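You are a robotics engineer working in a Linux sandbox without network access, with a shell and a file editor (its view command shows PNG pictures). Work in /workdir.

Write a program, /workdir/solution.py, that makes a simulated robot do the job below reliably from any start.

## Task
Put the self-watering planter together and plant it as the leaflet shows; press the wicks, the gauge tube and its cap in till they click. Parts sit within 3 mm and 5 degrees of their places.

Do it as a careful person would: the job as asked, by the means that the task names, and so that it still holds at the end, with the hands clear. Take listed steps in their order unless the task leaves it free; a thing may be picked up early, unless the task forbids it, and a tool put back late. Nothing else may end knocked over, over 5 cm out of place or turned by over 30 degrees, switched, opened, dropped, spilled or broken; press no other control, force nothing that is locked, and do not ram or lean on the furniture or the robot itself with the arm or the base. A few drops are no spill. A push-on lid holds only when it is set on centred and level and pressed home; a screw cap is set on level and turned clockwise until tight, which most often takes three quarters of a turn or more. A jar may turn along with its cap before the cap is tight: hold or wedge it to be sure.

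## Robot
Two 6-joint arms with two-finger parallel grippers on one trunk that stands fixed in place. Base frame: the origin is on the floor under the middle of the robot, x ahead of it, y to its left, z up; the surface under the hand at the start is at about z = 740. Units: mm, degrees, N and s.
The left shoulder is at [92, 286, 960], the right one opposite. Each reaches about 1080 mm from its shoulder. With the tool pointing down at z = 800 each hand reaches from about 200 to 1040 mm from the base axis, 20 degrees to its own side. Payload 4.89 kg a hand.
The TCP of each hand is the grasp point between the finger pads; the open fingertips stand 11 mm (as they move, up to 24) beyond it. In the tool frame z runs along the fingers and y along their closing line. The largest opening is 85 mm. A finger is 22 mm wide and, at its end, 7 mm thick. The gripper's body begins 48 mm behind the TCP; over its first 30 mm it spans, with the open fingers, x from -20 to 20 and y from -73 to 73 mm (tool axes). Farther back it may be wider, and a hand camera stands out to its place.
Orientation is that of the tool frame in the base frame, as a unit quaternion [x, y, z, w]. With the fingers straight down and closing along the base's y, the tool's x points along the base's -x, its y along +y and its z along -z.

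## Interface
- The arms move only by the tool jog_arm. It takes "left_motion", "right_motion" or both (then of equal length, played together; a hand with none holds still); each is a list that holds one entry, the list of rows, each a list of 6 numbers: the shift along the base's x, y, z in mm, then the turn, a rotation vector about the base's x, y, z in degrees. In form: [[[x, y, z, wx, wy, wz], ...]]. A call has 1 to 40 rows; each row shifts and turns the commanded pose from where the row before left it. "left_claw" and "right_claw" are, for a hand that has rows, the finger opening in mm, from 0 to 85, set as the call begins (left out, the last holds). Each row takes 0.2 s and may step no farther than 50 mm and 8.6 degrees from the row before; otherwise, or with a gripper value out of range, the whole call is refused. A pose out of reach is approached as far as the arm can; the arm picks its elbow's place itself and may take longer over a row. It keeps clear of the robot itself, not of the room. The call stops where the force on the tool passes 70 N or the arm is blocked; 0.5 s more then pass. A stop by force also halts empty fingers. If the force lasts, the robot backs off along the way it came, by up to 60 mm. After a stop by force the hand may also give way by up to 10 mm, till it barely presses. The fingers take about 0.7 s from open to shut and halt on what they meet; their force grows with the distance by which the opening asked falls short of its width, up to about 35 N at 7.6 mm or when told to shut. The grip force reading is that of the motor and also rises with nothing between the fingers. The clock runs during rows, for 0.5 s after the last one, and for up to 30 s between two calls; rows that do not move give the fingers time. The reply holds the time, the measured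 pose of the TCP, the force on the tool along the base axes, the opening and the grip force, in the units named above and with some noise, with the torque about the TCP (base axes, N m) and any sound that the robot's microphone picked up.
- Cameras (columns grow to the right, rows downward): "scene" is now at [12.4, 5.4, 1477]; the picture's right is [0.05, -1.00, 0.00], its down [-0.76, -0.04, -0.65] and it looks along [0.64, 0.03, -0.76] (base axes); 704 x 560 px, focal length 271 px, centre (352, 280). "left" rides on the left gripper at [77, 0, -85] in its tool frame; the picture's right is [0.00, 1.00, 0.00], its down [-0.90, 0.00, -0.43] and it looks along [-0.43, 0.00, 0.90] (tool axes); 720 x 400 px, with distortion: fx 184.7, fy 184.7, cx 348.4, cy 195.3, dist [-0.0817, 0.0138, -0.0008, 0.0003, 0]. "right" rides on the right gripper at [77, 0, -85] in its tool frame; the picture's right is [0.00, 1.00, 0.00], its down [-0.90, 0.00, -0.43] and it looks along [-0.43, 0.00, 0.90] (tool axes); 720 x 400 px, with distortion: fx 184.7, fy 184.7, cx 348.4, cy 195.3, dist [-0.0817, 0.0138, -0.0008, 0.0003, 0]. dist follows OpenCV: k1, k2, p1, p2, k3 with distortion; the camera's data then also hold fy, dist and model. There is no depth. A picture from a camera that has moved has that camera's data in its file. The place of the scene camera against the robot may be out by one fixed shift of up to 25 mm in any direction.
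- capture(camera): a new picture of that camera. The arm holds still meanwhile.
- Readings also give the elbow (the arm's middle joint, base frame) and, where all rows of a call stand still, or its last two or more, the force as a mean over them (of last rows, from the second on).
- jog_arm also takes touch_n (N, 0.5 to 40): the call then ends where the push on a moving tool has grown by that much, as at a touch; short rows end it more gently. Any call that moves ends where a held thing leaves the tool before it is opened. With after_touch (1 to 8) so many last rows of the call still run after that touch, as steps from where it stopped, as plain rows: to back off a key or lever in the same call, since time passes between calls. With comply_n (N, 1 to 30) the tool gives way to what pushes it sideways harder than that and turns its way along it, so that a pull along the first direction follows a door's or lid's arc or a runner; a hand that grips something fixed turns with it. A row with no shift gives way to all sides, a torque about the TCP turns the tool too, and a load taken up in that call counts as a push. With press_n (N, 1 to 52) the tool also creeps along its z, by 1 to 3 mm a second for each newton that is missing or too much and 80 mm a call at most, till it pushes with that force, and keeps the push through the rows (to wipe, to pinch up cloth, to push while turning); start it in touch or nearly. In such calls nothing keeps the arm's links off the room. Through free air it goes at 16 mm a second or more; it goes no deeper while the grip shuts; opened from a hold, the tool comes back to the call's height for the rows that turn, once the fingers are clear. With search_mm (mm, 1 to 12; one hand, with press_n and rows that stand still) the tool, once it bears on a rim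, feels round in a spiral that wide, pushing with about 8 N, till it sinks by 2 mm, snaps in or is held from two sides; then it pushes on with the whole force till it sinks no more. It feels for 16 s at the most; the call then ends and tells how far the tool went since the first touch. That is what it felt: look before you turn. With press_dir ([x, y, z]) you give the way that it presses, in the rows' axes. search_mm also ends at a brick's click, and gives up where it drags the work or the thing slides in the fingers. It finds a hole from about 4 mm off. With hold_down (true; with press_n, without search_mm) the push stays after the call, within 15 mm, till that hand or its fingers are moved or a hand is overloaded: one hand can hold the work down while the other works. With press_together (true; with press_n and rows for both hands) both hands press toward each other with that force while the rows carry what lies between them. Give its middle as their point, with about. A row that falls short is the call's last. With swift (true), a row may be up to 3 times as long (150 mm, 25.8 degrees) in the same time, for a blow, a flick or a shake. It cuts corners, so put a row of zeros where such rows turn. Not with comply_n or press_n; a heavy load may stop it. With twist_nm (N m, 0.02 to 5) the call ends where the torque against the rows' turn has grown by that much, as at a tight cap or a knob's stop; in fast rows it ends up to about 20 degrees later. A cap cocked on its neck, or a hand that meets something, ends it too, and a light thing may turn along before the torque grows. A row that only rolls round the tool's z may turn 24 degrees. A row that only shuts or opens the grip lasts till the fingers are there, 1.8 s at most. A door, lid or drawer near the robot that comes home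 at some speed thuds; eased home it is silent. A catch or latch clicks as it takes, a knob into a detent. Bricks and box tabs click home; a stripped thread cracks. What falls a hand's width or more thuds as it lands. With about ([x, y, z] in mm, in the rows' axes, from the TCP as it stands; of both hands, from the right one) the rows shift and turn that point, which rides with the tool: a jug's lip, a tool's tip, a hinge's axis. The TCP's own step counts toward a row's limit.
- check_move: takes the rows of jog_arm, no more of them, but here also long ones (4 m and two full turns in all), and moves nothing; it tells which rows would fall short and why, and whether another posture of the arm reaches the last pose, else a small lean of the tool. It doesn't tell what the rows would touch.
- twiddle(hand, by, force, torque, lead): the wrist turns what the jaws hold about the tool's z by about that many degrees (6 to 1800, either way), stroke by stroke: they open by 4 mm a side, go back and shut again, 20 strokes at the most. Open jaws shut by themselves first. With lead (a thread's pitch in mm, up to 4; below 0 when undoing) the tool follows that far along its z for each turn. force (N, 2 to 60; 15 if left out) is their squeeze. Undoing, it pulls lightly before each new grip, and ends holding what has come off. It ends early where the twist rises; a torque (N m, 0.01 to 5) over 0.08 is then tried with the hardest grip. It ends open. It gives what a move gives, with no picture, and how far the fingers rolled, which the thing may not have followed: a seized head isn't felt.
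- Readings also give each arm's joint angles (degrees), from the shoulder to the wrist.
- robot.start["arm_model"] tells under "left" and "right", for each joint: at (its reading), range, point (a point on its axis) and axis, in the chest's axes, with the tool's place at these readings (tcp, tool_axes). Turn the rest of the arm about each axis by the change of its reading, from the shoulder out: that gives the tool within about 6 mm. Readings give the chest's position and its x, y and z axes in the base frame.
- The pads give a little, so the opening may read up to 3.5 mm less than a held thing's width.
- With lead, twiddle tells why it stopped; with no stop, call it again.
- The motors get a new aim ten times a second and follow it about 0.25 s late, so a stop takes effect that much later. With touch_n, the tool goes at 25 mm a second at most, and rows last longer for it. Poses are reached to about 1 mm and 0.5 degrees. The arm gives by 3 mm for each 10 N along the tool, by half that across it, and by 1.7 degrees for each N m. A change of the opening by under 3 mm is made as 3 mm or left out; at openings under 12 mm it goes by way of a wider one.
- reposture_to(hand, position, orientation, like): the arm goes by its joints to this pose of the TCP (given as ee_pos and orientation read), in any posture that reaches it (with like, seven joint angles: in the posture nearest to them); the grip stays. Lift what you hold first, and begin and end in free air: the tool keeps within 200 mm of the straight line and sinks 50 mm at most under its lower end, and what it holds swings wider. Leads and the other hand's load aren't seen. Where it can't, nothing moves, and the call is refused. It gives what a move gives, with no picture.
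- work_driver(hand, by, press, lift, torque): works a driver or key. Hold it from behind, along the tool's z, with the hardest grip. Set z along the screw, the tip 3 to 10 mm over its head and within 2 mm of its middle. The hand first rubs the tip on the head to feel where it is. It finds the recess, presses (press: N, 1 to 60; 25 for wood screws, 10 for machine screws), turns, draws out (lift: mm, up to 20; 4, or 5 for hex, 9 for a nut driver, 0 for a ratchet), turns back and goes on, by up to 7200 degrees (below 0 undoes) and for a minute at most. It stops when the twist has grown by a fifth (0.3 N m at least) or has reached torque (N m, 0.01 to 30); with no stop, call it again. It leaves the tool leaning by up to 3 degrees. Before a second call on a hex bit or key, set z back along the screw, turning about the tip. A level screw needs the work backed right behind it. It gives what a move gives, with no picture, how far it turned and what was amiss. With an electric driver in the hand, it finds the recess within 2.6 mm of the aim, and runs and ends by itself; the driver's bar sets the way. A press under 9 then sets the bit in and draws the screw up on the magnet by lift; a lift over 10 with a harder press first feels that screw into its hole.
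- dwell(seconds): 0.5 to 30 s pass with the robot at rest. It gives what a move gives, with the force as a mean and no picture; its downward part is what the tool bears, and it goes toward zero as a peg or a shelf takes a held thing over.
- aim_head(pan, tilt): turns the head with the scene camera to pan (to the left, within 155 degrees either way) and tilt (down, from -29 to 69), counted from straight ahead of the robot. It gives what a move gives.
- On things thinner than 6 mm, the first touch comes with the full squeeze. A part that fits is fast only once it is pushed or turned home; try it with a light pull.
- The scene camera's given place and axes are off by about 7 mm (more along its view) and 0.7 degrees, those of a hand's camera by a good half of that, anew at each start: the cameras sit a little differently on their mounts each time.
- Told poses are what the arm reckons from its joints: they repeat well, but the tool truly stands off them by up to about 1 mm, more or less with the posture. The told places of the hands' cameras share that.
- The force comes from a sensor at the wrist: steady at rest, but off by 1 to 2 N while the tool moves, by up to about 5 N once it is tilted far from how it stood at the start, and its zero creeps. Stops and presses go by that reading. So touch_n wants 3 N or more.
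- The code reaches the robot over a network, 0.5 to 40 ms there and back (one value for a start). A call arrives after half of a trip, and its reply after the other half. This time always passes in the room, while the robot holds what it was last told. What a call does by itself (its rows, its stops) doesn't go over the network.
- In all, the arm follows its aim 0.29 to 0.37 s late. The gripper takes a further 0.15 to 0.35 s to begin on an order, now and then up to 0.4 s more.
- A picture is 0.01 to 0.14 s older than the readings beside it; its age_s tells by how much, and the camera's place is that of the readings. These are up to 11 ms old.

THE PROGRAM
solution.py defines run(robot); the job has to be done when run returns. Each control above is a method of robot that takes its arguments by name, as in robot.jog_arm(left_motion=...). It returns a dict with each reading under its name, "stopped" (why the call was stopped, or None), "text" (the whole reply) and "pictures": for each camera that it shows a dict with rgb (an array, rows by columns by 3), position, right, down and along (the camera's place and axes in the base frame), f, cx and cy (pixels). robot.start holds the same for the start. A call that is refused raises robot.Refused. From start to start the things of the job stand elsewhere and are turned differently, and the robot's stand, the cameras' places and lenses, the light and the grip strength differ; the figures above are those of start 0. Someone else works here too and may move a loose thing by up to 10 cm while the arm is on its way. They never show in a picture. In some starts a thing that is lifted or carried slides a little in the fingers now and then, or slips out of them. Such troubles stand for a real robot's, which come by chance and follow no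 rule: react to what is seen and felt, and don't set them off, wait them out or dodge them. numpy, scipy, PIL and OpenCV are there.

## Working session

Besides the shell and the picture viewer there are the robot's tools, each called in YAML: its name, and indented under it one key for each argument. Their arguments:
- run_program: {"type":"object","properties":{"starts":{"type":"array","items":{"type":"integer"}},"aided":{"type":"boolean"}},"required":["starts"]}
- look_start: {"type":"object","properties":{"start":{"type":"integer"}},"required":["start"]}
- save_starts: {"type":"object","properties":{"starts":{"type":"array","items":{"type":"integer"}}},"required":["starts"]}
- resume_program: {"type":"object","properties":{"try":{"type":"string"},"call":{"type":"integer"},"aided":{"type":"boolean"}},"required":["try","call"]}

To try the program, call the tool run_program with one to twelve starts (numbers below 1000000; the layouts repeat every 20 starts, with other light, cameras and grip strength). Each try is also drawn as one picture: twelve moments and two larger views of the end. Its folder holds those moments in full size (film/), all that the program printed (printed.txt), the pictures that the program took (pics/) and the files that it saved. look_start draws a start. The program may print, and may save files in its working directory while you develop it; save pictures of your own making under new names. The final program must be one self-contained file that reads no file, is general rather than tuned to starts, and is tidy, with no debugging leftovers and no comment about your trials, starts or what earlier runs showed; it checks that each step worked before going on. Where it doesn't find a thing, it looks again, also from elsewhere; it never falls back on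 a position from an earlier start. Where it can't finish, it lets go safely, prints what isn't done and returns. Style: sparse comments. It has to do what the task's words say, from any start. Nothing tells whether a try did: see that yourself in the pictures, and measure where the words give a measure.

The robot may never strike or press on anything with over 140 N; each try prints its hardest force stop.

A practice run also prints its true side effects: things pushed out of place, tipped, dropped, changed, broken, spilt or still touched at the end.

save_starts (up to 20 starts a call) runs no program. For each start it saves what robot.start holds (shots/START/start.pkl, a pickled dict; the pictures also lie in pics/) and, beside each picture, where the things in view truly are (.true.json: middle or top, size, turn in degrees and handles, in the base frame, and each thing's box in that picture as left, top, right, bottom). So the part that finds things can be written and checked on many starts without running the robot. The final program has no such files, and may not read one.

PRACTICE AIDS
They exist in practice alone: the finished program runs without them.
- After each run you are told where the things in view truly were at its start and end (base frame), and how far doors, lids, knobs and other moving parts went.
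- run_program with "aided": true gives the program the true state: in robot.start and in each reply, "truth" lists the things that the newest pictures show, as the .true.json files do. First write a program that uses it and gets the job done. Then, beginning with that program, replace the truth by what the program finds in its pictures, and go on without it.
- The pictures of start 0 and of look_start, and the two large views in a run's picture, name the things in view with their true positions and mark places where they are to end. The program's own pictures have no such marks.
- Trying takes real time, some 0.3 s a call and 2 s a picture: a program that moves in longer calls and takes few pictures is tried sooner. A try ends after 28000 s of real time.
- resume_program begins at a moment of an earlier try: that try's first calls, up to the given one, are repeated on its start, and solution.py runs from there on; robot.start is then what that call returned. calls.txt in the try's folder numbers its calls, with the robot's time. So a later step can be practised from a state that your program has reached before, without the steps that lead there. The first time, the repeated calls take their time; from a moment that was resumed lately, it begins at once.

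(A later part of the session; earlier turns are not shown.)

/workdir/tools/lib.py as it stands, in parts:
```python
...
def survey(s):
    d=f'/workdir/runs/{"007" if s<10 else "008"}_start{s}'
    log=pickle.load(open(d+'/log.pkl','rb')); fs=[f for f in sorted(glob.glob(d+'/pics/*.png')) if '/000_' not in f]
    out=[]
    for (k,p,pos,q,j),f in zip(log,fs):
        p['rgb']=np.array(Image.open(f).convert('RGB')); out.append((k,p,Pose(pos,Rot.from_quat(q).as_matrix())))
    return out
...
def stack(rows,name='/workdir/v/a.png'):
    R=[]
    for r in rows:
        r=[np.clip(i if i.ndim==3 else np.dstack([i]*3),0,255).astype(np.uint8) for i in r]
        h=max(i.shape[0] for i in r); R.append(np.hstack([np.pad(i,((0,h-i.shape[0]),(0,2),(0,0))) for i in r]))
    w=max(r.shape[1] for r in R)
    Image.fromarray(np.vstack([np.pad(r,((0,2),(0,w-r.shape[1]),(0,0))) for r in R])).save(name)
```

View /workdir/v/a.png

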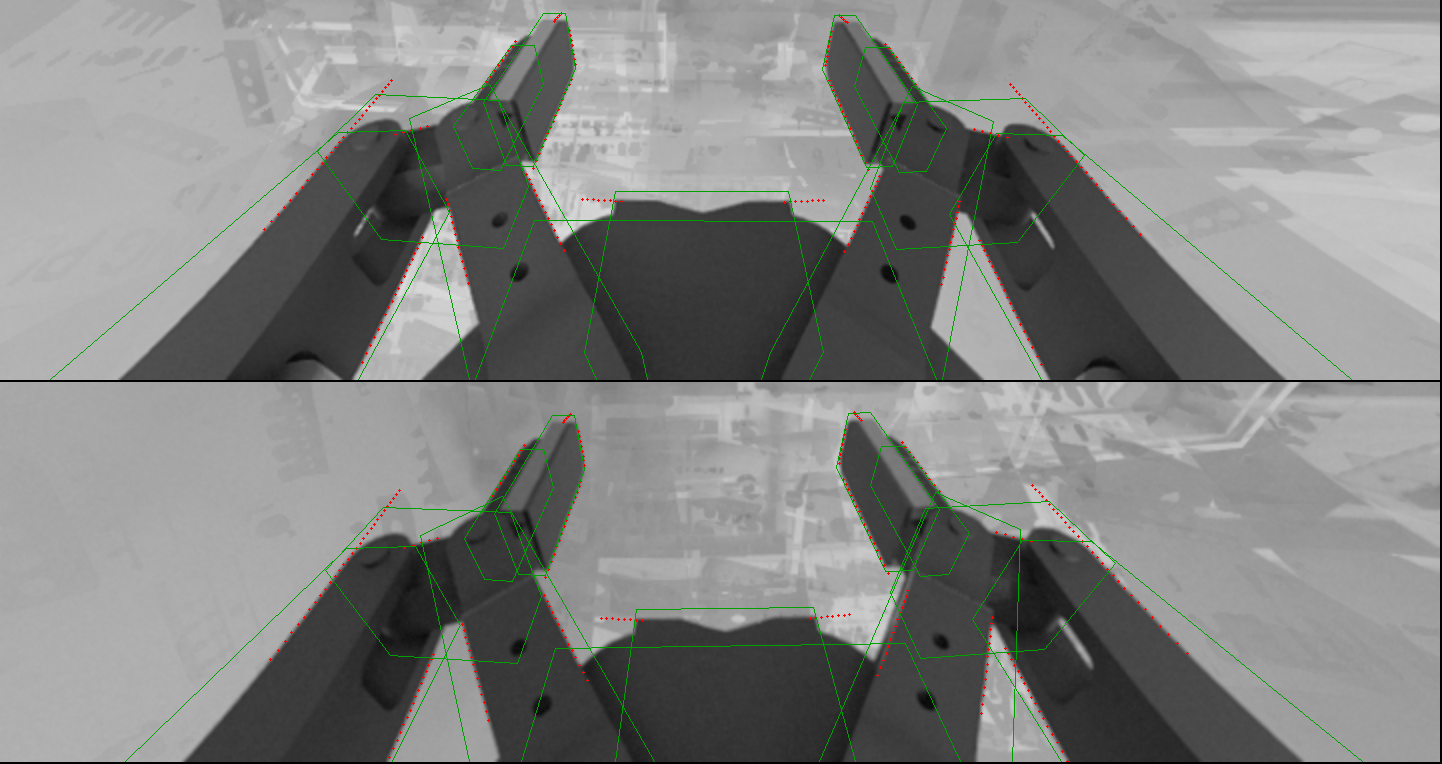

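```bash
cd /workdir; ls; cat src/a_head.py; cat src/b_view.py
```

```text
pics
runs
shots
solution.py
src
start0
tools
v
"""Assembles and plants the self-watering planter in the order of its leaflet.

Each hand camera is calibrated on its own gripper's outline. Things are found by
matching their known shapes against several pictures, and measured again from close
by before each grasp. Units: mm, degrees, N.
"""
import cv2
import numpy as np
from scipy.spatial.transform import Rotation as Rot

TABLE = 740.0
UP = np.array([0.0, 0.0, 1.0])
DOWN = Rot.from_quat([0, 1, 0, 0])
STILL = [0.0] * 6


class Trouble(Exception):
    """A step did not work."""


def unit(v):
    v = np.asarray(v, float)
    return v / (np.linalg.norm(v, axis=-1, keepdims=True) + 1e-12)


def wrap(angle):
    return (angle + 180) % 360 - 180


def spin(rotvec):
    return Rot.from_rotvec(np.asarray(rotvec, float), degrees=True).as_matrix()


def swing(a, b):
    """The smallest turn, as a rotation vector, that takes direction a to b."""
    axis = np.cross(a, b)
    return unit(axis) * np.degrees(np.arctan2(np.linalg.norm(axis), np.dot(a, b)))


def heading(angle):
    return np.array([np.cos(np.radians(angle)), np.sin(np.radians(angle)), 0.0])


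class Pose:
    def __init__(self, p=(0, 0, 0), R=np.eye(3)):
        self.p = np.array(p, float)
        self.R = np.array(R, float)

    def __call__(self, points):
        return np.asarray(points, float) @ self.R.T + self.p

    def __mul__(self, other):
        return Pose(self(other.p), self.R @ other.R)

    def inv(self):
        return Pose(-self.R.T @ self.p, self.R.T)

    def moved(self, shift):
        return Pose(self.p + shift, self.R)

    def raised(self, dz):
        return self.moved(UP * dz)

    def turned(self, rotvec):
        return Pose(self.p, spin(rotvec) @ self.R)

    def at_height(self, z):
        return self.raised(z - self.p[2])

    @property
    def z(self):
        return self.R[:, 2]

    @property
    def yaw(self):
        return np.degrees(np.arctan2(self.R[1, 0], self.R[0, 0]))

    @property
    def tilt(self):
        return np.degrees(np.arccos(np.clip(self.R[2, 2], -1, 1)))


def flat(x, y, yaw=0.0, z=TABLE):
    return Pose([x, y, z], spin([0, 0, yaw]))


def tool_pose(p, yaw=0.0, lean=(0, 0, 0)):
    """Fingers down, the camera looking toward yaw; lean is a turn added to that."""
    return Pose(p, spin(lean) @ spin([0, 0, yaw]) @ DOWN.as_matrix())


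def apart(a, b):
    return np.linalg.norm(a.p[:2] - b.p[:2])


def turn_between(a, b):
    return Rot.from_matrix(b.R @ a.R.T).as_rotvec(degrees=True)


# ---------------------------------------------------------------- the gripper

LENS = Pose([77, 0, -85], np.array([[0, 1, 0], [-0.9025, 0, -0.4306], [-0.4306, 0, 0.9025]]).T)


def tip_reach(gap):
    """How far the fingertips stand beyond the TCP."""
    return np.sqrt(57.15 ** 2 - (gap / 2 - 5.4) ** 2) - 32.9


def box(x, y, z):
    return np.array([[a, b, c] for a in x for b in y for c in z], float)


def gripper_parts(gap):
    """Convex pieces of the gripper in the tool frame, the two pads first."""
    g, tip = gap / 2, tip_reach(gap)
    crank = (62.0 - 7 * (1 - gap / 85) ** 2, -63.5 - 23.7 * gap / 85)

    def link(a, b, half, width):
        n = unit([b[1] - a[1], a[0] - b[0]]) * half
        return np.array([[x, p[0] + s * n[0], p[1] + s * n[1]]
                         for x in (-width, width) for p in (a, b) for s in (-1, 1)])

    half = [box((-11, 11), (g, g + 7), (tip - 38, tip)),
            box((-7.5, 7.5), (g + 6, g + 13), (tip - 42, tip - 12)),
            box((-15, 15), (g + 1, g + 30), (tip - 56, tip - 41)),
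            link((g + 7.3, tip - 46), (12.7, -77), 7.5, 19.5),
            link((g + 24, tip - 50), crank, 7, 14)]
    parts = [p * [1, s, 1] for p in half for s in (1, -1)]
    return parts + [box((-12, 12), (-15, 15), (-70, -48)), box((-20, 20), (-24, 24), (-80, -58))]


# ---------------------------------------------------------------- pictures

class View:
    """A hand camera's picture with the place it was taken from."""

    def __init__(self, picture, lens, gap):
        self.raw = picture["rgb"].astype(np.float32)
        self.lens = lens
        self.focal = np.array([picture["f"], picture.get("fy", picture["f"])])
        self.centre = np.array([picture["cx"], picture["cy"]])
        self.dist = np.array(picture["dist"], float)
        self.size = np.array(self.raw.shape[1::-1])
        self.gap = gap
        self.free = np.ones(self.raw.shape[:2], np.uint8)
        self.layers = {}

    def plain(self, points):
        """Undistorted picture coordinates, in focal lengths."""
        q = (np.asarray(points, float) - self.lens.p) @ self.lens.R
        return q[..., :2] / np.maximum(q[..., 2:], 1.0)

    def project(self, points):
        n = np.clip(self.plain(points), -4, 4)
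        x, y = n[..., 0], n[..., 1]
        k1, k2, p1, p2, k3 = self.dist
        r = x * x + y * y
        g = 1 + r * (k1 + r * (k2 + r * k3))
        d = np.stack([x * g + 2 * p1 * x * y + p2 * (r + 2 * x * x),
                      y * g + p1 * (r + 2 * y * y) + 2 * p2 * x * y], -1)
        return d * self.focal + self.centre

    def rays(self, pixels):
        pixels = np.asarray(pixels, float)
        n = ((pixels - self.centre) / self.focal).reshape(-1, 1, 2)
        n = cv2.undistortPointsIter(n, np.eye(3), self.dist, None, None, (3, 30, 1e-6))
        n = n.reshape(pixels.shape)
        return np.concatenate([n, np.ones_like(n[..., :1])], -1) @ self.lens.R.T

    def on_level(self, pixels, z):
        rays = self.rays(pixels)
        return self.lens.p + rays * (z - self.lens.p[2]) / np.minimum(rays[..., 2:], -1e-3)

    def paint(self, mask, cloud, value=1):
        hull = cv2.convexHull(np.clip(self.project(cloud), -2000, 2000).round().astype(np.int32))
        cv2.fillConvexPoly(mask, hull, value)

    def hide_gripper(self, tool):
        mask = np.zeros_like(self.free)
        for part in gripper_parts(self.gap):
            self.paint(mask, tool(part))
        mask[325:] = 1
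        self.free = 1 - cv2.dilate(mask, np.ones((5, 5), np.uint8))

    def sample(self, image, pixels, nearest=False):
        pixels = np.asarray(pixels, np.float32)
        count = pixels.size // 2
        rows = np.resize(pixels, (count // 1000 + 1, min(count + 1, 1000), 2))
        out = cv2.remap(image, rows, None, cv2.INTER_NEAREST if nearest else cv2.INTER_LINEAR)
        return out.reshape((-1,) + image.shape[2:])[:count].reshape(pixels.shape[:-1] + image.shape[2:])

    def sees(self, pixels):
        return self.sample(self.free, pixels, True) > 0

    def edges(self, image, pixels, normals, reach, contrast):
        """Offsets along the normals to where the image falls most steeply, with weights."""
        steps = np.arange(-reach - 1.5, reach + 1.51, 0.5)
        profile = self.sample(image, pixels[:, None] + steps[:, None] * normals[:, None])
        profile = cv2.GaussianBlur(profile, (3, 5), 0, borderType=cv2.BORDER_REPLICATE)
        fall = profile[:, :-4] - profile[:, 4:]
        steps = steps[2:-2]
        best = np.argmax((fall * np.exp(-0.5 * (steps / (reach + 0.5)) ** 2))[:, 1:-1], 1) + 1
        a, b, c = (fall[np.arange(len(best)), best + k] for k in (-1, 0, 1))
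        offset = steps[best] + 0.25 * np.clip((a - c) / np.minimum(a - 2 * b + c, -1e-6), -2, 2)
        weight = np.clip(b / contrast, 0, 1) ** 2 * (b >= np.maximum(a, c) - 0.02 * contrast)
        return offset, weight


def solve_step(jacobian, offset, weight, scale, stiffness=0.0, pull=0.0):
    """A robust least-squares step; stiffness ties it to pull."""
    step = np.zeros(jacobian.shape[1])
    tie = np.diag(np.broadcast_to(stiffness, step.shape) + 1e-6)
    for widen in (4, 2, 1.4, 1, 1):
        w = weight / (1 + ((offset - jacobian @ step) / (scale * widen)) ** 2) ** 2
        step = np.linalg.solve((jacobian.T * w) @ jacobian + tie,
                               (jacobian.T * w) @ offset + tie @ np.broadcast_to(pull, step.shape))
    return step
```

```bash
cd /workdir; cat tools/lib.py; cat tools/gripfit.py; cat tools/gripfit2.py; cat solution.py; ls runs; head -c 2500 v/truth.txt
```

```text
import glob,pickle,json,sys,time
from PIL import Image
import os
for f in sorted(glob.glob('/workdir/src/*.py')): exec(compile(open(f).read(),f,'exec'))
np.set_printoptions(suppress=True,linewidth=170,precision=2)
def survey(s):
    d=f'/workdir/runs/{"007" if s<10 else "008"}_start{s}'
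    log=pickle.load(open(d+'/log.pkl','rb')); fs=[f for f in sorted(glob.glob(d+'/pics/*.png')) if '/000_' not in f]
    out=[]
    for (k,p,pos,q,j),f in zip(log,fs):
        p['rgb']=np.array(Image.open(f).convert('RGB')); out.append((k,p,Pose(pos,Rot.from_quat(q).as_matrix())))
    return out
def truth(s):
    T={}
    for c in ['scene','left','right']:
        for t in json.load(open(f'/workdir/shots/{s}/pics/000_{c}.true.json'))['things']: T[(t['name'],tuple(t['centre']))]=t
    return list(T.values())
def stack(rows,name='/workdir/v/a.png'):
    R=[]
    for r in rows:
        r=[np.clip(i if i.ndim==3 else np.dstack([i]*3),0,255).astype(np.uint8) for i in r]
        h=max(i.shape[0] for i in r); R.append(np.hstack([np.pad(i,((0,h-i.shape[0]),(0,2),(0,0))) for i in r]))
    w=max(r.shape[1] for r in R)
    Image.fromarray(np.vstack([np.pad(r,((0,2),(0,w-r.shape[1]),(0,0))) for r in R])).save(name)
exec(open('/workdir/tools/lib.py').read())
sys.path.insert(0,'tools')
from cam import Cam
from ba import ba
data=[]
for s in range(20):
    S=survey(s)
    for h in ('left','right'):
        P=[(p,T) for k,p,T in S if k==h]
        cs=[Cam(p) for p,T in P]
        x1=ba(cs)
        for c,(p,T) in zip(cs,P): c.pos=T.p+c.R.T@LENS.R.T@LENS.p
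        x2=ba(cs)
        data.append((np.percentile([c.rgb.mean(2) for c in cs],70,axis=0),x1,x2))
pickle.dump(data,open('v/gripdata.pkl','wb'))
exec(open('/workdir/tools/lib.py').read())
from scipy.optimize import least_squares
data=pickle.load(open('v/gripdata.pkl','rb'))
pic=dict(f=184.7,cx=348.4,cy=195.3,dist=[-0.0817,0.0138,-0.0008,0.0003,0])
def mount(x): return LENS*Pose(x[:3],spin(x[3:]))
V=[View(dict(pic,rgb=np.dstack([g]*3)),mount(x2),85) for g,x1,x2 in data]
# walking so that the dark side lies on a fixed hand
S=np.array([[[13.5,-68.6,-65],[13.5,-71.7,-43.5]],[[-13.5,-62.8,-41.7],[-13.5,-60,-60]],[[19.5,-29.5,-66.1],[19.5,-37.6,-56.4]],[[19.5,-30.1,-48.2],[19.5,-21.6,-57.9]],
 [[-11,-42.5,7.3],[-11,-42.6,-23.2]],[[8.5,-47.6,10.3],[8.5,-43.6,10.3]],[[7,-55.1,-21.2],[7,-54.3,-2.5]],[[11,-13.,-49],[11,-8.3,-49]],[[7,-65,-33.],[7,-60.5,-31.3]],[[6,-42.6,11],[-8,-42.6,11]]])
N=np.array([30,20,14,14,16,5,10,8,5,8])
def pts(S):
    P=np.vstack([np.linspace(a,b,n) for (a,b),n in zip(S,N)]); D=np.vstack([np.tile(unit(b-a),(n,1)) for (a,b),n in zip(S,N)])
    return np.vstack([P,P*[1,-1,1]]),np.vstack([D,D*[-1,1,-1]])
X=np.array([d[2] for d in data]); X0=X.copy(); S0=S.copy()
for it,reach in enumerate((5,3,2,2)):
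    P,D=pts(S); obs=[]
    for v,x in zip(V,X):
        v.lens=mount(x); uv=v.project(P); t=unit(v.project(P+D)-uv); n=np.c_[t[:,1],-t[:,0]]
        o,w=v.edges(-v.raw[...,0],uv,n,reach,20); w*=uv[:,1]<394
        obs.append((uv+o[:,None]*n,n,w))
    def res(z):
        P,_=pts(z[:S.size].reshape(S.shape)); X=z[S.size:].reshape(-1,6); r=[]
        for v,x,(uv,n,w) in zip(V,X,obs):
            v.lens=mount(x); r.append(((v.project(P)-uv)*n).sum(1)*np.sqrt(w))
        return np.r_[np.concatenate(r),((X-X0)*[.5,.5,.4,3,3,3]).ravel()*.5,(z[:S.size]-S0.ravel())*0.05]
    z=np.r_[S.ravel(),X.ravel()]
    for k in range(3):
        r=res(z); J=np.array([(res(z+1e-3*e)-r)/1e-3 for e in np.eye(len(z))]).T
        w=1/(1+(r/(0.15*reach))**2); w[40*len(P):]=1
        z-=np.linalg.solve((J.T*w)@J,(J.T*w)@r)
    S=z[:S.size].reshape(S.shape); X=z[S.size:].reshape(-1,6)
    r=res(z)[:40*len(P)].reshape(40,-1)
    print(np.median(abs(r)),np.mean([o[2].mean() for o in obs]),(X-X0).std(0),(X-X0).mean(0))
print([np.median(abs(a)).round(2) for a in np.split(r[:,:N.sum()],np.cumsum(N)[:-1],1)])
print([np.mean(a).round(2) for a in np.split(np.array([o[2] for o in obs])[:,:N.sum()],np.cumsum(N)[:-1],1)])
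print(np.round(S.reshape(-1,6),2).tolist()); print(X.std(0),abs(X).max(0))
print('vs told-camera BA',(X-np.array([d[1] for d in data])).std(0))
pickle.dump(X,open('v/gripX.pkl','wb'))
ims=[]
for i in (0,5):
    v=V[i]; v.lens=mount(X[i]); im=cv2.resize((255*(v.raw/255)**.6).astype(np.uint8),None,fx=2,fy=2)
    for p in v.project(pts(S)[0]): cv2.circle(im,tuple((p*2+.5).round().astype(int)),1,(255,0,0),-1)
    for part in gripper_parts(85): cv2.polylines(im,[cv2.convexHull((v.project(part)*2).astype(np.int32))],True,(0,160,0))
    ims.append([im[420:]])
stack(ims)
"""Assembles and plants the self-watering planter in the order of its leaflet.

Each hand camera is calibrated on its own gripper's outline. Things are found by
matching their known shapes against several pictures, and measured again from close
by before each grasp. Units: mm, degrees, N.
"""
import cv2
import numpy as np
from scipy.spatial.transform import Rotation as Rot

TABLE = 740.0
UP = np.array([0.0, 0.0, 1.0])
DOWN = Rot.from_quat([0, 1, 0, 0])
STILL = [0.0] * 6


class Trouble(Exception):
    """A step did not work."""


def unit(v):
    v = np.asarray(v, float)
    return v / (np.linalg.norm(v, axis=-1, keepdims=True) + 1e-12)


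def wrap(angle):
    return (angle + 180) % 360 - 180


def spin(rotvec):
    return Rot.from_rotvec(np.asarray(rotvec, float), degrees=True).as_matrix()


def swing(a, b):
    """The smallest turn, as a rotation vector, that takes direction a to b."""
    axis = np.cross(a, b)
    return unit(axis) * np.degrees(np.arctan2(np.linalg.norm(axis), np.dot(a, b)))


def heading(angle):
    return np.array([np.cos(np.radians(angle)), np.sin(np.radians(angle)), 0.0])


class Pose:
    def __init__(self, p=(0, 0, 0), R=np.eye(3)):
        self.p = np.array(p, float)
        self.R = np.array(R, float)

    def __call__(self, points):
        return np.asarray(points, float) @ self.R.T + self.p

    def __mul__(self, other):
        return Pose(self(other.p), self.R @ other.R)

    def inv(self):
        return Pose(-self.R.T @ self.p, self.R.T)

    def moved(self, shift):
        return Pose(self.p + shift, self.R)

    def raised(self, dz):
        return self.moved(UP * dz)

    def turned(self, rotvec):
        return Pose(self.p, spin(rotvec) @ self.R)

    def at_height(self, z):
        return self.raised(z - self.p[2])

    @property
    def z(self):
        return self.R[:, 2]

    @property
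    def yaw(self):
        return np.degrees(np.arctan2(self.R[1, 0], self.R[0, 0]))

    @property
    def tilt(self):
        return np.degrees(np.arccos(np.clip(self.R[2, 2], -1, 1)))


def flat(x, y, yaw=0.0, z=TABLE):
    return Pose([x, y, z], spin([0, 0, yaw]))


def tool_pose(p, yaw=0.0, lean=(0, 0, 0)):
    """Fingers down, the camera looking toward yaw; lean is a turn added to that."""
    return Pose(p, spin(lean) @ spin([0, 0, yaw]) @ DOWN.as_matrix())


def apart(a, b):
    return np.linalg.norm(a.p[:2] - b.p[:2])


def turn_between(a, b):
    return Rot.from_matrix(b.R @ a.R.T).as_rotvec(degrees=True)
import pickle
class H:
    def __init__(s,robot,side):
        s.r=robot;s.side=side;s.last=robot.start;s.aim=s.pose()
    def pose(s): return Pose(s.last[s.side+'_ee_pos'],Rot.from_quat(s.last[s.side+'_orientation']).as_matrix())
    def rows(s,T,n):
        return [list(map(float,np.r_[T.p-s.aim.p,turn_between(s.aim,T)]/n))]*n
    def go(s,T,still=3):
        n=int(max(1,np.linalg.norm(T.p-s.aim.p)/45+1,np.linalg.norm(turn_between(s.aim,T))/8+1))
        s.last=s.r.jog_arm(**{s.side+'_motion':[s.rows(T,n)+[STILL]*still]}); s.aim=T
        if s.last['stopped']: print(s.last['stopped'])
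def run(robot):
    hs={k:H(robot,k) for k in('left','right')}; log=[]
    hs['right'].go(tool_pose([420,-340,1080]),0)
    for k,sg in (('left',1),('right',-1)):
        h=hs[k]
        for x,y,z,yaw,lean in [(470,330,1000,0,0),(670,330,1000,0,0),(860,380,1000,0,0),(770,70,1000,0,0),(620,100,980,-90,0),(560,60,960,0,-25),(560,90,980,90,0),(470,60,980,0,0)]:
            h.go(tool_pose([x,sg*y,z],sg*yaw,[0,lean,0]))
            p=robot.capture(camera=k)['pictures'][k]; p={a:b for a,b in p.items() if a!='rgb'}
            log.append((k,p,h.last[k+'_ee_pos'],h.last[k+'_orientation'],h.last[k+'_joint angles']))
        if sg>0: h.go(tool_pose([430,sg*470,1080]),0)
    pickle.dump(log,open('log.pkl','wb'))
002_start1
003_start9
004_start9
005_start3
005_start9
006_start9
007_start0
007_start1
007_start2
007_start3
007_start4
007_start5
007_start6
007_start7
007_start8
007_start9
008_start10
008_start11
008_start12
008_start13
008_start14
008_start15
008_start16
008_start17
008_start18
008_start19
== 0 [552.7, 401.0, 1035.7] [553.6, -83.5, 1094.2] [3.1, 49.8]
   clay wick [655.0, 436.0, 746.0] [12.0, 12.0, 38.0] 44.0 90 [740.0, 752.0]
   gauge float [775.0, 395.0, 799.0] [15.0, 15.0, 108.0] 180.0 0 [745.0, 853.0]
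   green plant label [781.0, -298.0, 769.0] [56.0, 4.0, 44.0] -61.0 0 [747.0, 791.0]
   green shamrock seedling [595.0, -191.0, 790.0] [43.0, 43.0, 100.0] -29.0 0 [740.0, 840.0]
   mesh basket [533.0, 134.0, 762.0] [59.0, 59.0, 44.0] 77.0 0 [740.0, 784.0]
   mesh basket [588.0, 318.0, 762.0] [59.0, 59.0, 44.0] 172.0 0 [740.0, 784.0]
   mesh basket [690.0, 363.0, 762.0] [59.0, 59.0, 44.0] 29.0 0 [740.0, 784.0]
   mesh basket [955.0, 343.0, 762.0] [59.0, 59.0, 44.0] 85.0 0 [740.0, 784.0]
   pink cyclamen seedling [577.0, -267.0, 792.0] [47.0, 45.0, 104.0] -165.0 0 [740.0, 844.0]
   pink plant label [820.0, -277.0, 769.0] [56.0, 4.0, 44.0] -61.0 0 [747.0, 791.0]
   planter deck [779.0, 97.0, 752.0] [366.0, 100.0, 25.0] -89.0 0 [740.0, 765.0]
   purple plant label [781.0, -207.0, 769.0] [56.0, 4.0, 44.0] -61.0 0 [747.0, 791.0]
   purple shamrock seedling [471.0, -200.0, 790.0] [43.0, 46.0, 100.0] 85.0 0 [740.0, 840.0]
   stoneware trough [645.0, 70.0, 777.0] [382.0, 116.0, 75.0] -90.0 0 [740.0, 815.0]
   white cyclamen seedling [416.0, 25.0, 792.0] [47.0, 44.0, 104.0] 166.0 0 [740.0, 844.0]
   white plant label [742.0, -229.0, 769.0] [56.0, 4.0, 44.0] -61.0 0 [747.0, 791.0]
== 1 [598.6, 295.0, 1034.7] [545.0, -130.4, 1096.1] [-0.7, 48.3]
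   clay wick [875.0, 424.0, 764.0] [12.0, 12.0, 38.0] 180.0 0 [745.0, 783.0]
   gauge float [824.0, 350.0, 799.0] [15.0, 15.0, 108.0] 180.0 0 [745.0, 853.0]
   green plant label [826.0, -370.0, 769.0] [56.0, 4.0, 44.0] -99.0 0 [747.0, 791.0]
   green shamrock seedling [681.0, -241.0, 790.0] [43.0, 43.0, 100.0] 86.0 0 [740.0, 840.0]
   mesh basket [456.0, 348.0, 762.0] [59.0, 59.0, 44.0] 67.0 0 [740.0, 784.0]
   mesh basket [552.0, 279.0, 762.0] [59.0, 59.0, 44.0] -99.0 0 [740.0, 784.0]
   mesh basket [720.0, 386.0, 762.0] [59.0, 59.0, 44.0] -152.0 0 [740.0, 784.0]
   mesh basket [725.0, 246.0, 762.0] [59.0, 59.0, 44.0] 170.0 0 [740.0, 784.0]
   pink cyclamen seedling [1016.0, -333.0, 792.0] [47.0, 45.0, 104.0] -82.0 0 [740.0, 844.0]
   pink plant label [869.0, -377.0, 769.0] [56.0, 4.0, 44.0] -99.0 0 [747.0, 791.0]
   planter deck [834.0, 11.0, 752.0] [366.0, 100.0, 25.0] -89.0 0 [740.0, 765.0]
   purple plant label [882.0, -298.0, 769.0] [56.0, 4.0, 44.0] -99.0 0 [747.0, 791.0]
   purple shamrock seedling [636
```

View /workdir/start0/pics/000_scene.png

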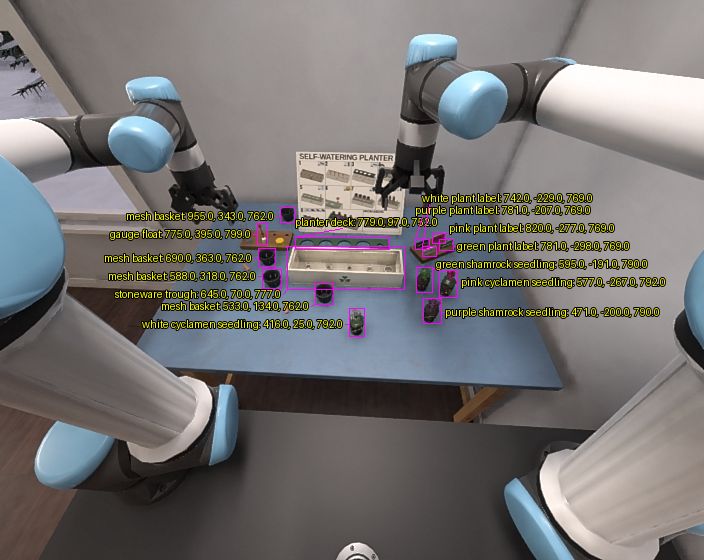

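```bash
cd /workdir; cat > /tmp/a.py <<'E'
exec(open('/workdir/tools/lib.py').read())
S=survey(9)
stack([[S[i][1]['rgb'],S[i+1][1]['rgb']] for i in (0,2,8,10)])
E
python /tmp/a.py; cat tools/geo.py; cat tools/cam.py; cat shots/0/pics/000_left.true.json | head -60
```

```text
import sys; sys.path.insert(0,'tools')
from cam import *
import glob
np.set_printoptions(suppress=True,linewidth=150,precision=2)
XL=[3.46,-3.05,-10.99,-0.22,0.29,-0.15]; XR=[-4.84,0.75,-0.25,0.07,-0.21,0.26]
def L(n,run='004_start9'):
    f=glob.glob(f'runs/{run}/pics/{n:03d}_*.png')[0]
    return fix(load(f),XL if 'left' in f else XR)
def ortho(c,o,yaw,z,x0,x1,y0,y1,sc=4,step=10,g=1):
    a=np.radians(yaw); u=np.array([np.cos(a),np.sin(a),0]); v=np.array([-u[1],u[0],0])
    im=c.plane(np.array([o[0],o[1],z])+x0*u+y0*v,u,v,x1-x0,y1-y0,1/sc)
    return grid((255*(im/255)**g).astype(np.uint8),x0,y0,sc,step)
def side(c,o,z0,z1,w=40,sc=4,step=10,g=1,u=None):
    if u is None:
        d=np.array([o[0],o[1],0])-c.pos; d[2]=0; d/=np.linalg.norm(d); u=np.array([d[1],-d[0],0])
    im=c.plane(np.array([o[0],o[1],z1])-w*np.array(u),u,[0,0,-1],2*w,z1-z0,1/sc)
    return grid((255*(im/255)**g).astype(np.uint8),-w,-(z1-740),sc,step)
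def stack(rows,name='v/a.png'):
    R=[]
    for r in rows:
        h=max(i.shape[0] for i in r); R.append(np.hstack([np.pad(i,((0,h-i.shape[0]),(0,2),(0,0))) for i in r]))
    w=max(r.shape[1] for r in R)
    Image.fromarray(np.vstack([np.pad(r,((0,2),(0,w-r.shape[1]),(0,0))) for r in R])).save(name)
import numpy as np, cv2, pickle, json
from PIL import Image
class Cam:
    def __init__(s,p):
        s.rgb=p['rgb']; s.pos=np.array(p['position'],float)
        M=np.array([p['right'],p['down'],p['along']],float)
        u,_,vt=np.linalg.svd(M); s.R=u@vt
        s.K=np.array([[p['f'],0,p['cx']],[0,p.get('fy',p['f']),p['cy']],[0,0,1.]])
        s.d=np.array(p.get('dist',[0]*5),float)
    def proj(s,P):
        P=np.asarray(P,float); q=(P-s.pos)@s.R.T
        x=q[...,0]/q[...,2]; y=q[...,1]/q[...,2]; r2=x*x+y*y
        k1,k2,p1,p2,k3=s.d; g=1+r2*(k1+r2*(k2+r2*k3))
        return np.stack([s.K[0,0]*(x*g+2*p1*x*y+p2*(r2+2*x*x))+s.K[0,2],s.K[1,1]*(y*g+p1*(r2+2*y*y)+2*p2*x*y)+s.K[1,2]],-1)
    def ray(s,uv):
        uv=np.asarray(uv,float)
        n=cv2.undistortPointsIter(uv.reshape(-1,1,2),s.K,s.d,None,None,(3,40,1e-7)).reshape(uv.shape)
        return np.concatenate([n,np.ones(n.shape[:-1]+(1,))],-1)@s.R
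    def onz(s,uv,z):
        r=s.ray(uv); return s.pos+r*((z-s.pos[2])/r[...,2])[...,None]
    def plane(s,o,u,v,w,h,res):
        a,b=np.meshgrid(np.arange(0,w,res),np.arange(0,h,res))
        m=s.proj(np.array(o)+a[...,None]*np.array(u)+b[...,None]*np.array(v)).astype(np.float32)
        return cv2.remap(s.rgb,m[...,0],m[...,1],cv2.INTER_CUBIC)
def load(png):
    p=json.load(open(png[:-4]+'.json')); p['rgb']=np.array(Image.open(png).convert('RGB')); return Cam(p)
def tri(cs,uvs):
    A=np.zeros((3,3));b=np.zeros(3)
    for c,uv in zip(cs,uvs):
        r=c.ray(uv); r/=np.linalg.norm(r); M=np.eye(3)-np.outer(r,r); A+=M; b+=M@c.pos
    return np.linalg.solve(A,b)
from scipy.spatial.transform import Rotation as Rot
def fix(c,x):
    x=np.asarray(x,float)
    c.pos=c.pos+c.R.T@x[:3]; c.R=(c.R.T@Rot.from_rotvec(x[3:6],degrees=True).as_matrix()).T
    return c
def grid(im,x0,y0,sc,step,flip=False):
    im=np.ascontiguousarray(im); h,w=im.shape[:2]
    for x in range(int(np.ceil(x0/step)*step),int(x0+w/sc),step):
        u=int((x-x0)*sc); cv2.line(im,(u,0),(u,8),(255,0,0),1); cv2.putText(im,str(x),(u+1,20),0,0.4,(255,0,0),1)
    for y in range(int(np.ceil(y0/step)*step),int(y0+h/sc),step):
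        u=int((y-y0)*sc); cv2.line(im,(0,u),(8,u),(255,0,0),1); cv2.putText(im,str(y),(10,u+4),0,0.4,(255,0,0),1)
    return im
{"time_s": 0.0, "things": [{"name": "stoneware trough", "centre": [645.0, 70.0, 777.0], "size": [382.0, 116.0, 75.0], "yaw": -90.0, "tilt": 0, "foot_top_z": [740.0, 815.0], "box": [89, 163, 291, 228]}, {"name": "planter deck", "centre": [779.0, 97.0, 752.0], "size": [366.0, 100.0, 25.0], "yaw": -89.0, "tilt": 0, "foot_top_z": [740.0, 765.0], "box": [163, 217, 304, 252]}, {"name": "gauge float", "centre": [775.0, 395.0, 799.0], "size": [15.0, 15.0, 108.0], "yaw": 180.0, "tilt": 0, "foot_top_z": [745.0, 853.0], "box": [343, 237, 349, 270]}, {"name": "mesh basket", "centre": [533.0, 134.0, 762.0], "size": [59.0, 59.0, 44.0], "yaw": 77.0, "tilt": 0, "foot_top_z": [740.0, 784.0], "box": [192, 125, 232, 159]}, {"name": "green shamrock seedling", "centre": [595.0, -191.0, 790.0], "size": [43.0, 43.0, 100.0], "yaw": -29.0, "tilt": 0, "foot_top_z": [740.0, 840.0], "box": [32, 161, 112, 189]}, {"name": "green plant label", "centre": [781.0, -298.0, 769.0], "size": [56.0, 4.0, 44.0], "yaw": -61.0, "tilt": 0, "foot_top_z": [747.0, 791.0], "box": [80, 231, 106, 246]}, {"name": "mesh basket", "centre": [588.0, 318.0, 762.0], "size": [59.0, 59.0, 44.0], "yaw": 172.0, "tilt": 0, "foot_top_z": [740.0, 784.0], "box": [292, 154, 322, 185]}, {"name": "pink cyclamen seedling", "centre": [577.0, -267.0, 792.0], "size": [47.0, 45.0, 104.0], "yaw": -165.0, "tilt": 0, "foot_top_z": [740.0, 844.0], "box": [-58, 150, 79, 180]}, {"name": "pink plant label", "centre": [820.0, -277.0, 769.0], "size": [56.0, 4.0, 44.0], "yaw": -61.0, "tilt": 0, "foot_top_z": [747.0, 791.0], "box": [97, 242, 121, 257]}, {"name": "mesh basket", "centre": [690.0, 363.0, 762.0], "size": [59.0, 59.0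, 44.0], "yaw": 29.0, "tilt": 0, "foot_top_z": [740.0, 784.0], "box": [317, 198, 345, 227]}, {"name": "purple shamrock seedling", "centre": [471.0, -200.0, 790.0], "size": [43.0, 46.0, 100.0], "yaw": 85.0, "tilt": 0, "foot_top_z": [740.0, 840.0], "box": [-87, 81, 75, 124]}, {"name": "purple plant label", "centre": [781.0, -207.0, 769.0], "size": [56.0, 4.0, 44.0], "yaw": -61.0, "tilt": 0, "foot_top_z": [747.0, 791.0], "box": [111, 231, 135, 247]}, {"name": "mesh basket", "centre": [955.0, 343.0, 762.0], "size": [59.0, 59.0, 44.0], "yaw": 85.0, "tilt": 0, "foot_top_z": [740.0, 784.0], "box": [317, 277, 339, 301]}, {"name": "white cyclamen seedling", "centre": [416.0, 25.0, 792.0], "size": [47.0, 44.0, 104.0], "yaw": 166.0, "tilt": 0, "foot_top_z": [740.0, 844.0], "box": [69, 53, 165, 91]}, {"name": "white plant label", "centre": [742.0, -229.0, 769.0], "size": [56.0, 4.0, 44.0], "yaw": -61.0, "tilt": 0, "foot_top_z": [747.0, 791.0], "box": [95, 220, 119, 235]}, {"name": "clay wick", "centre": [655.0, 436.0, 746.0], "size": [12.0, 12.0, 38.0], "yaw": 44.0, "tilt": 90, "foot_top_z": [740.0, 752.0], "box": [357, 187, 371, 200]}]}
```

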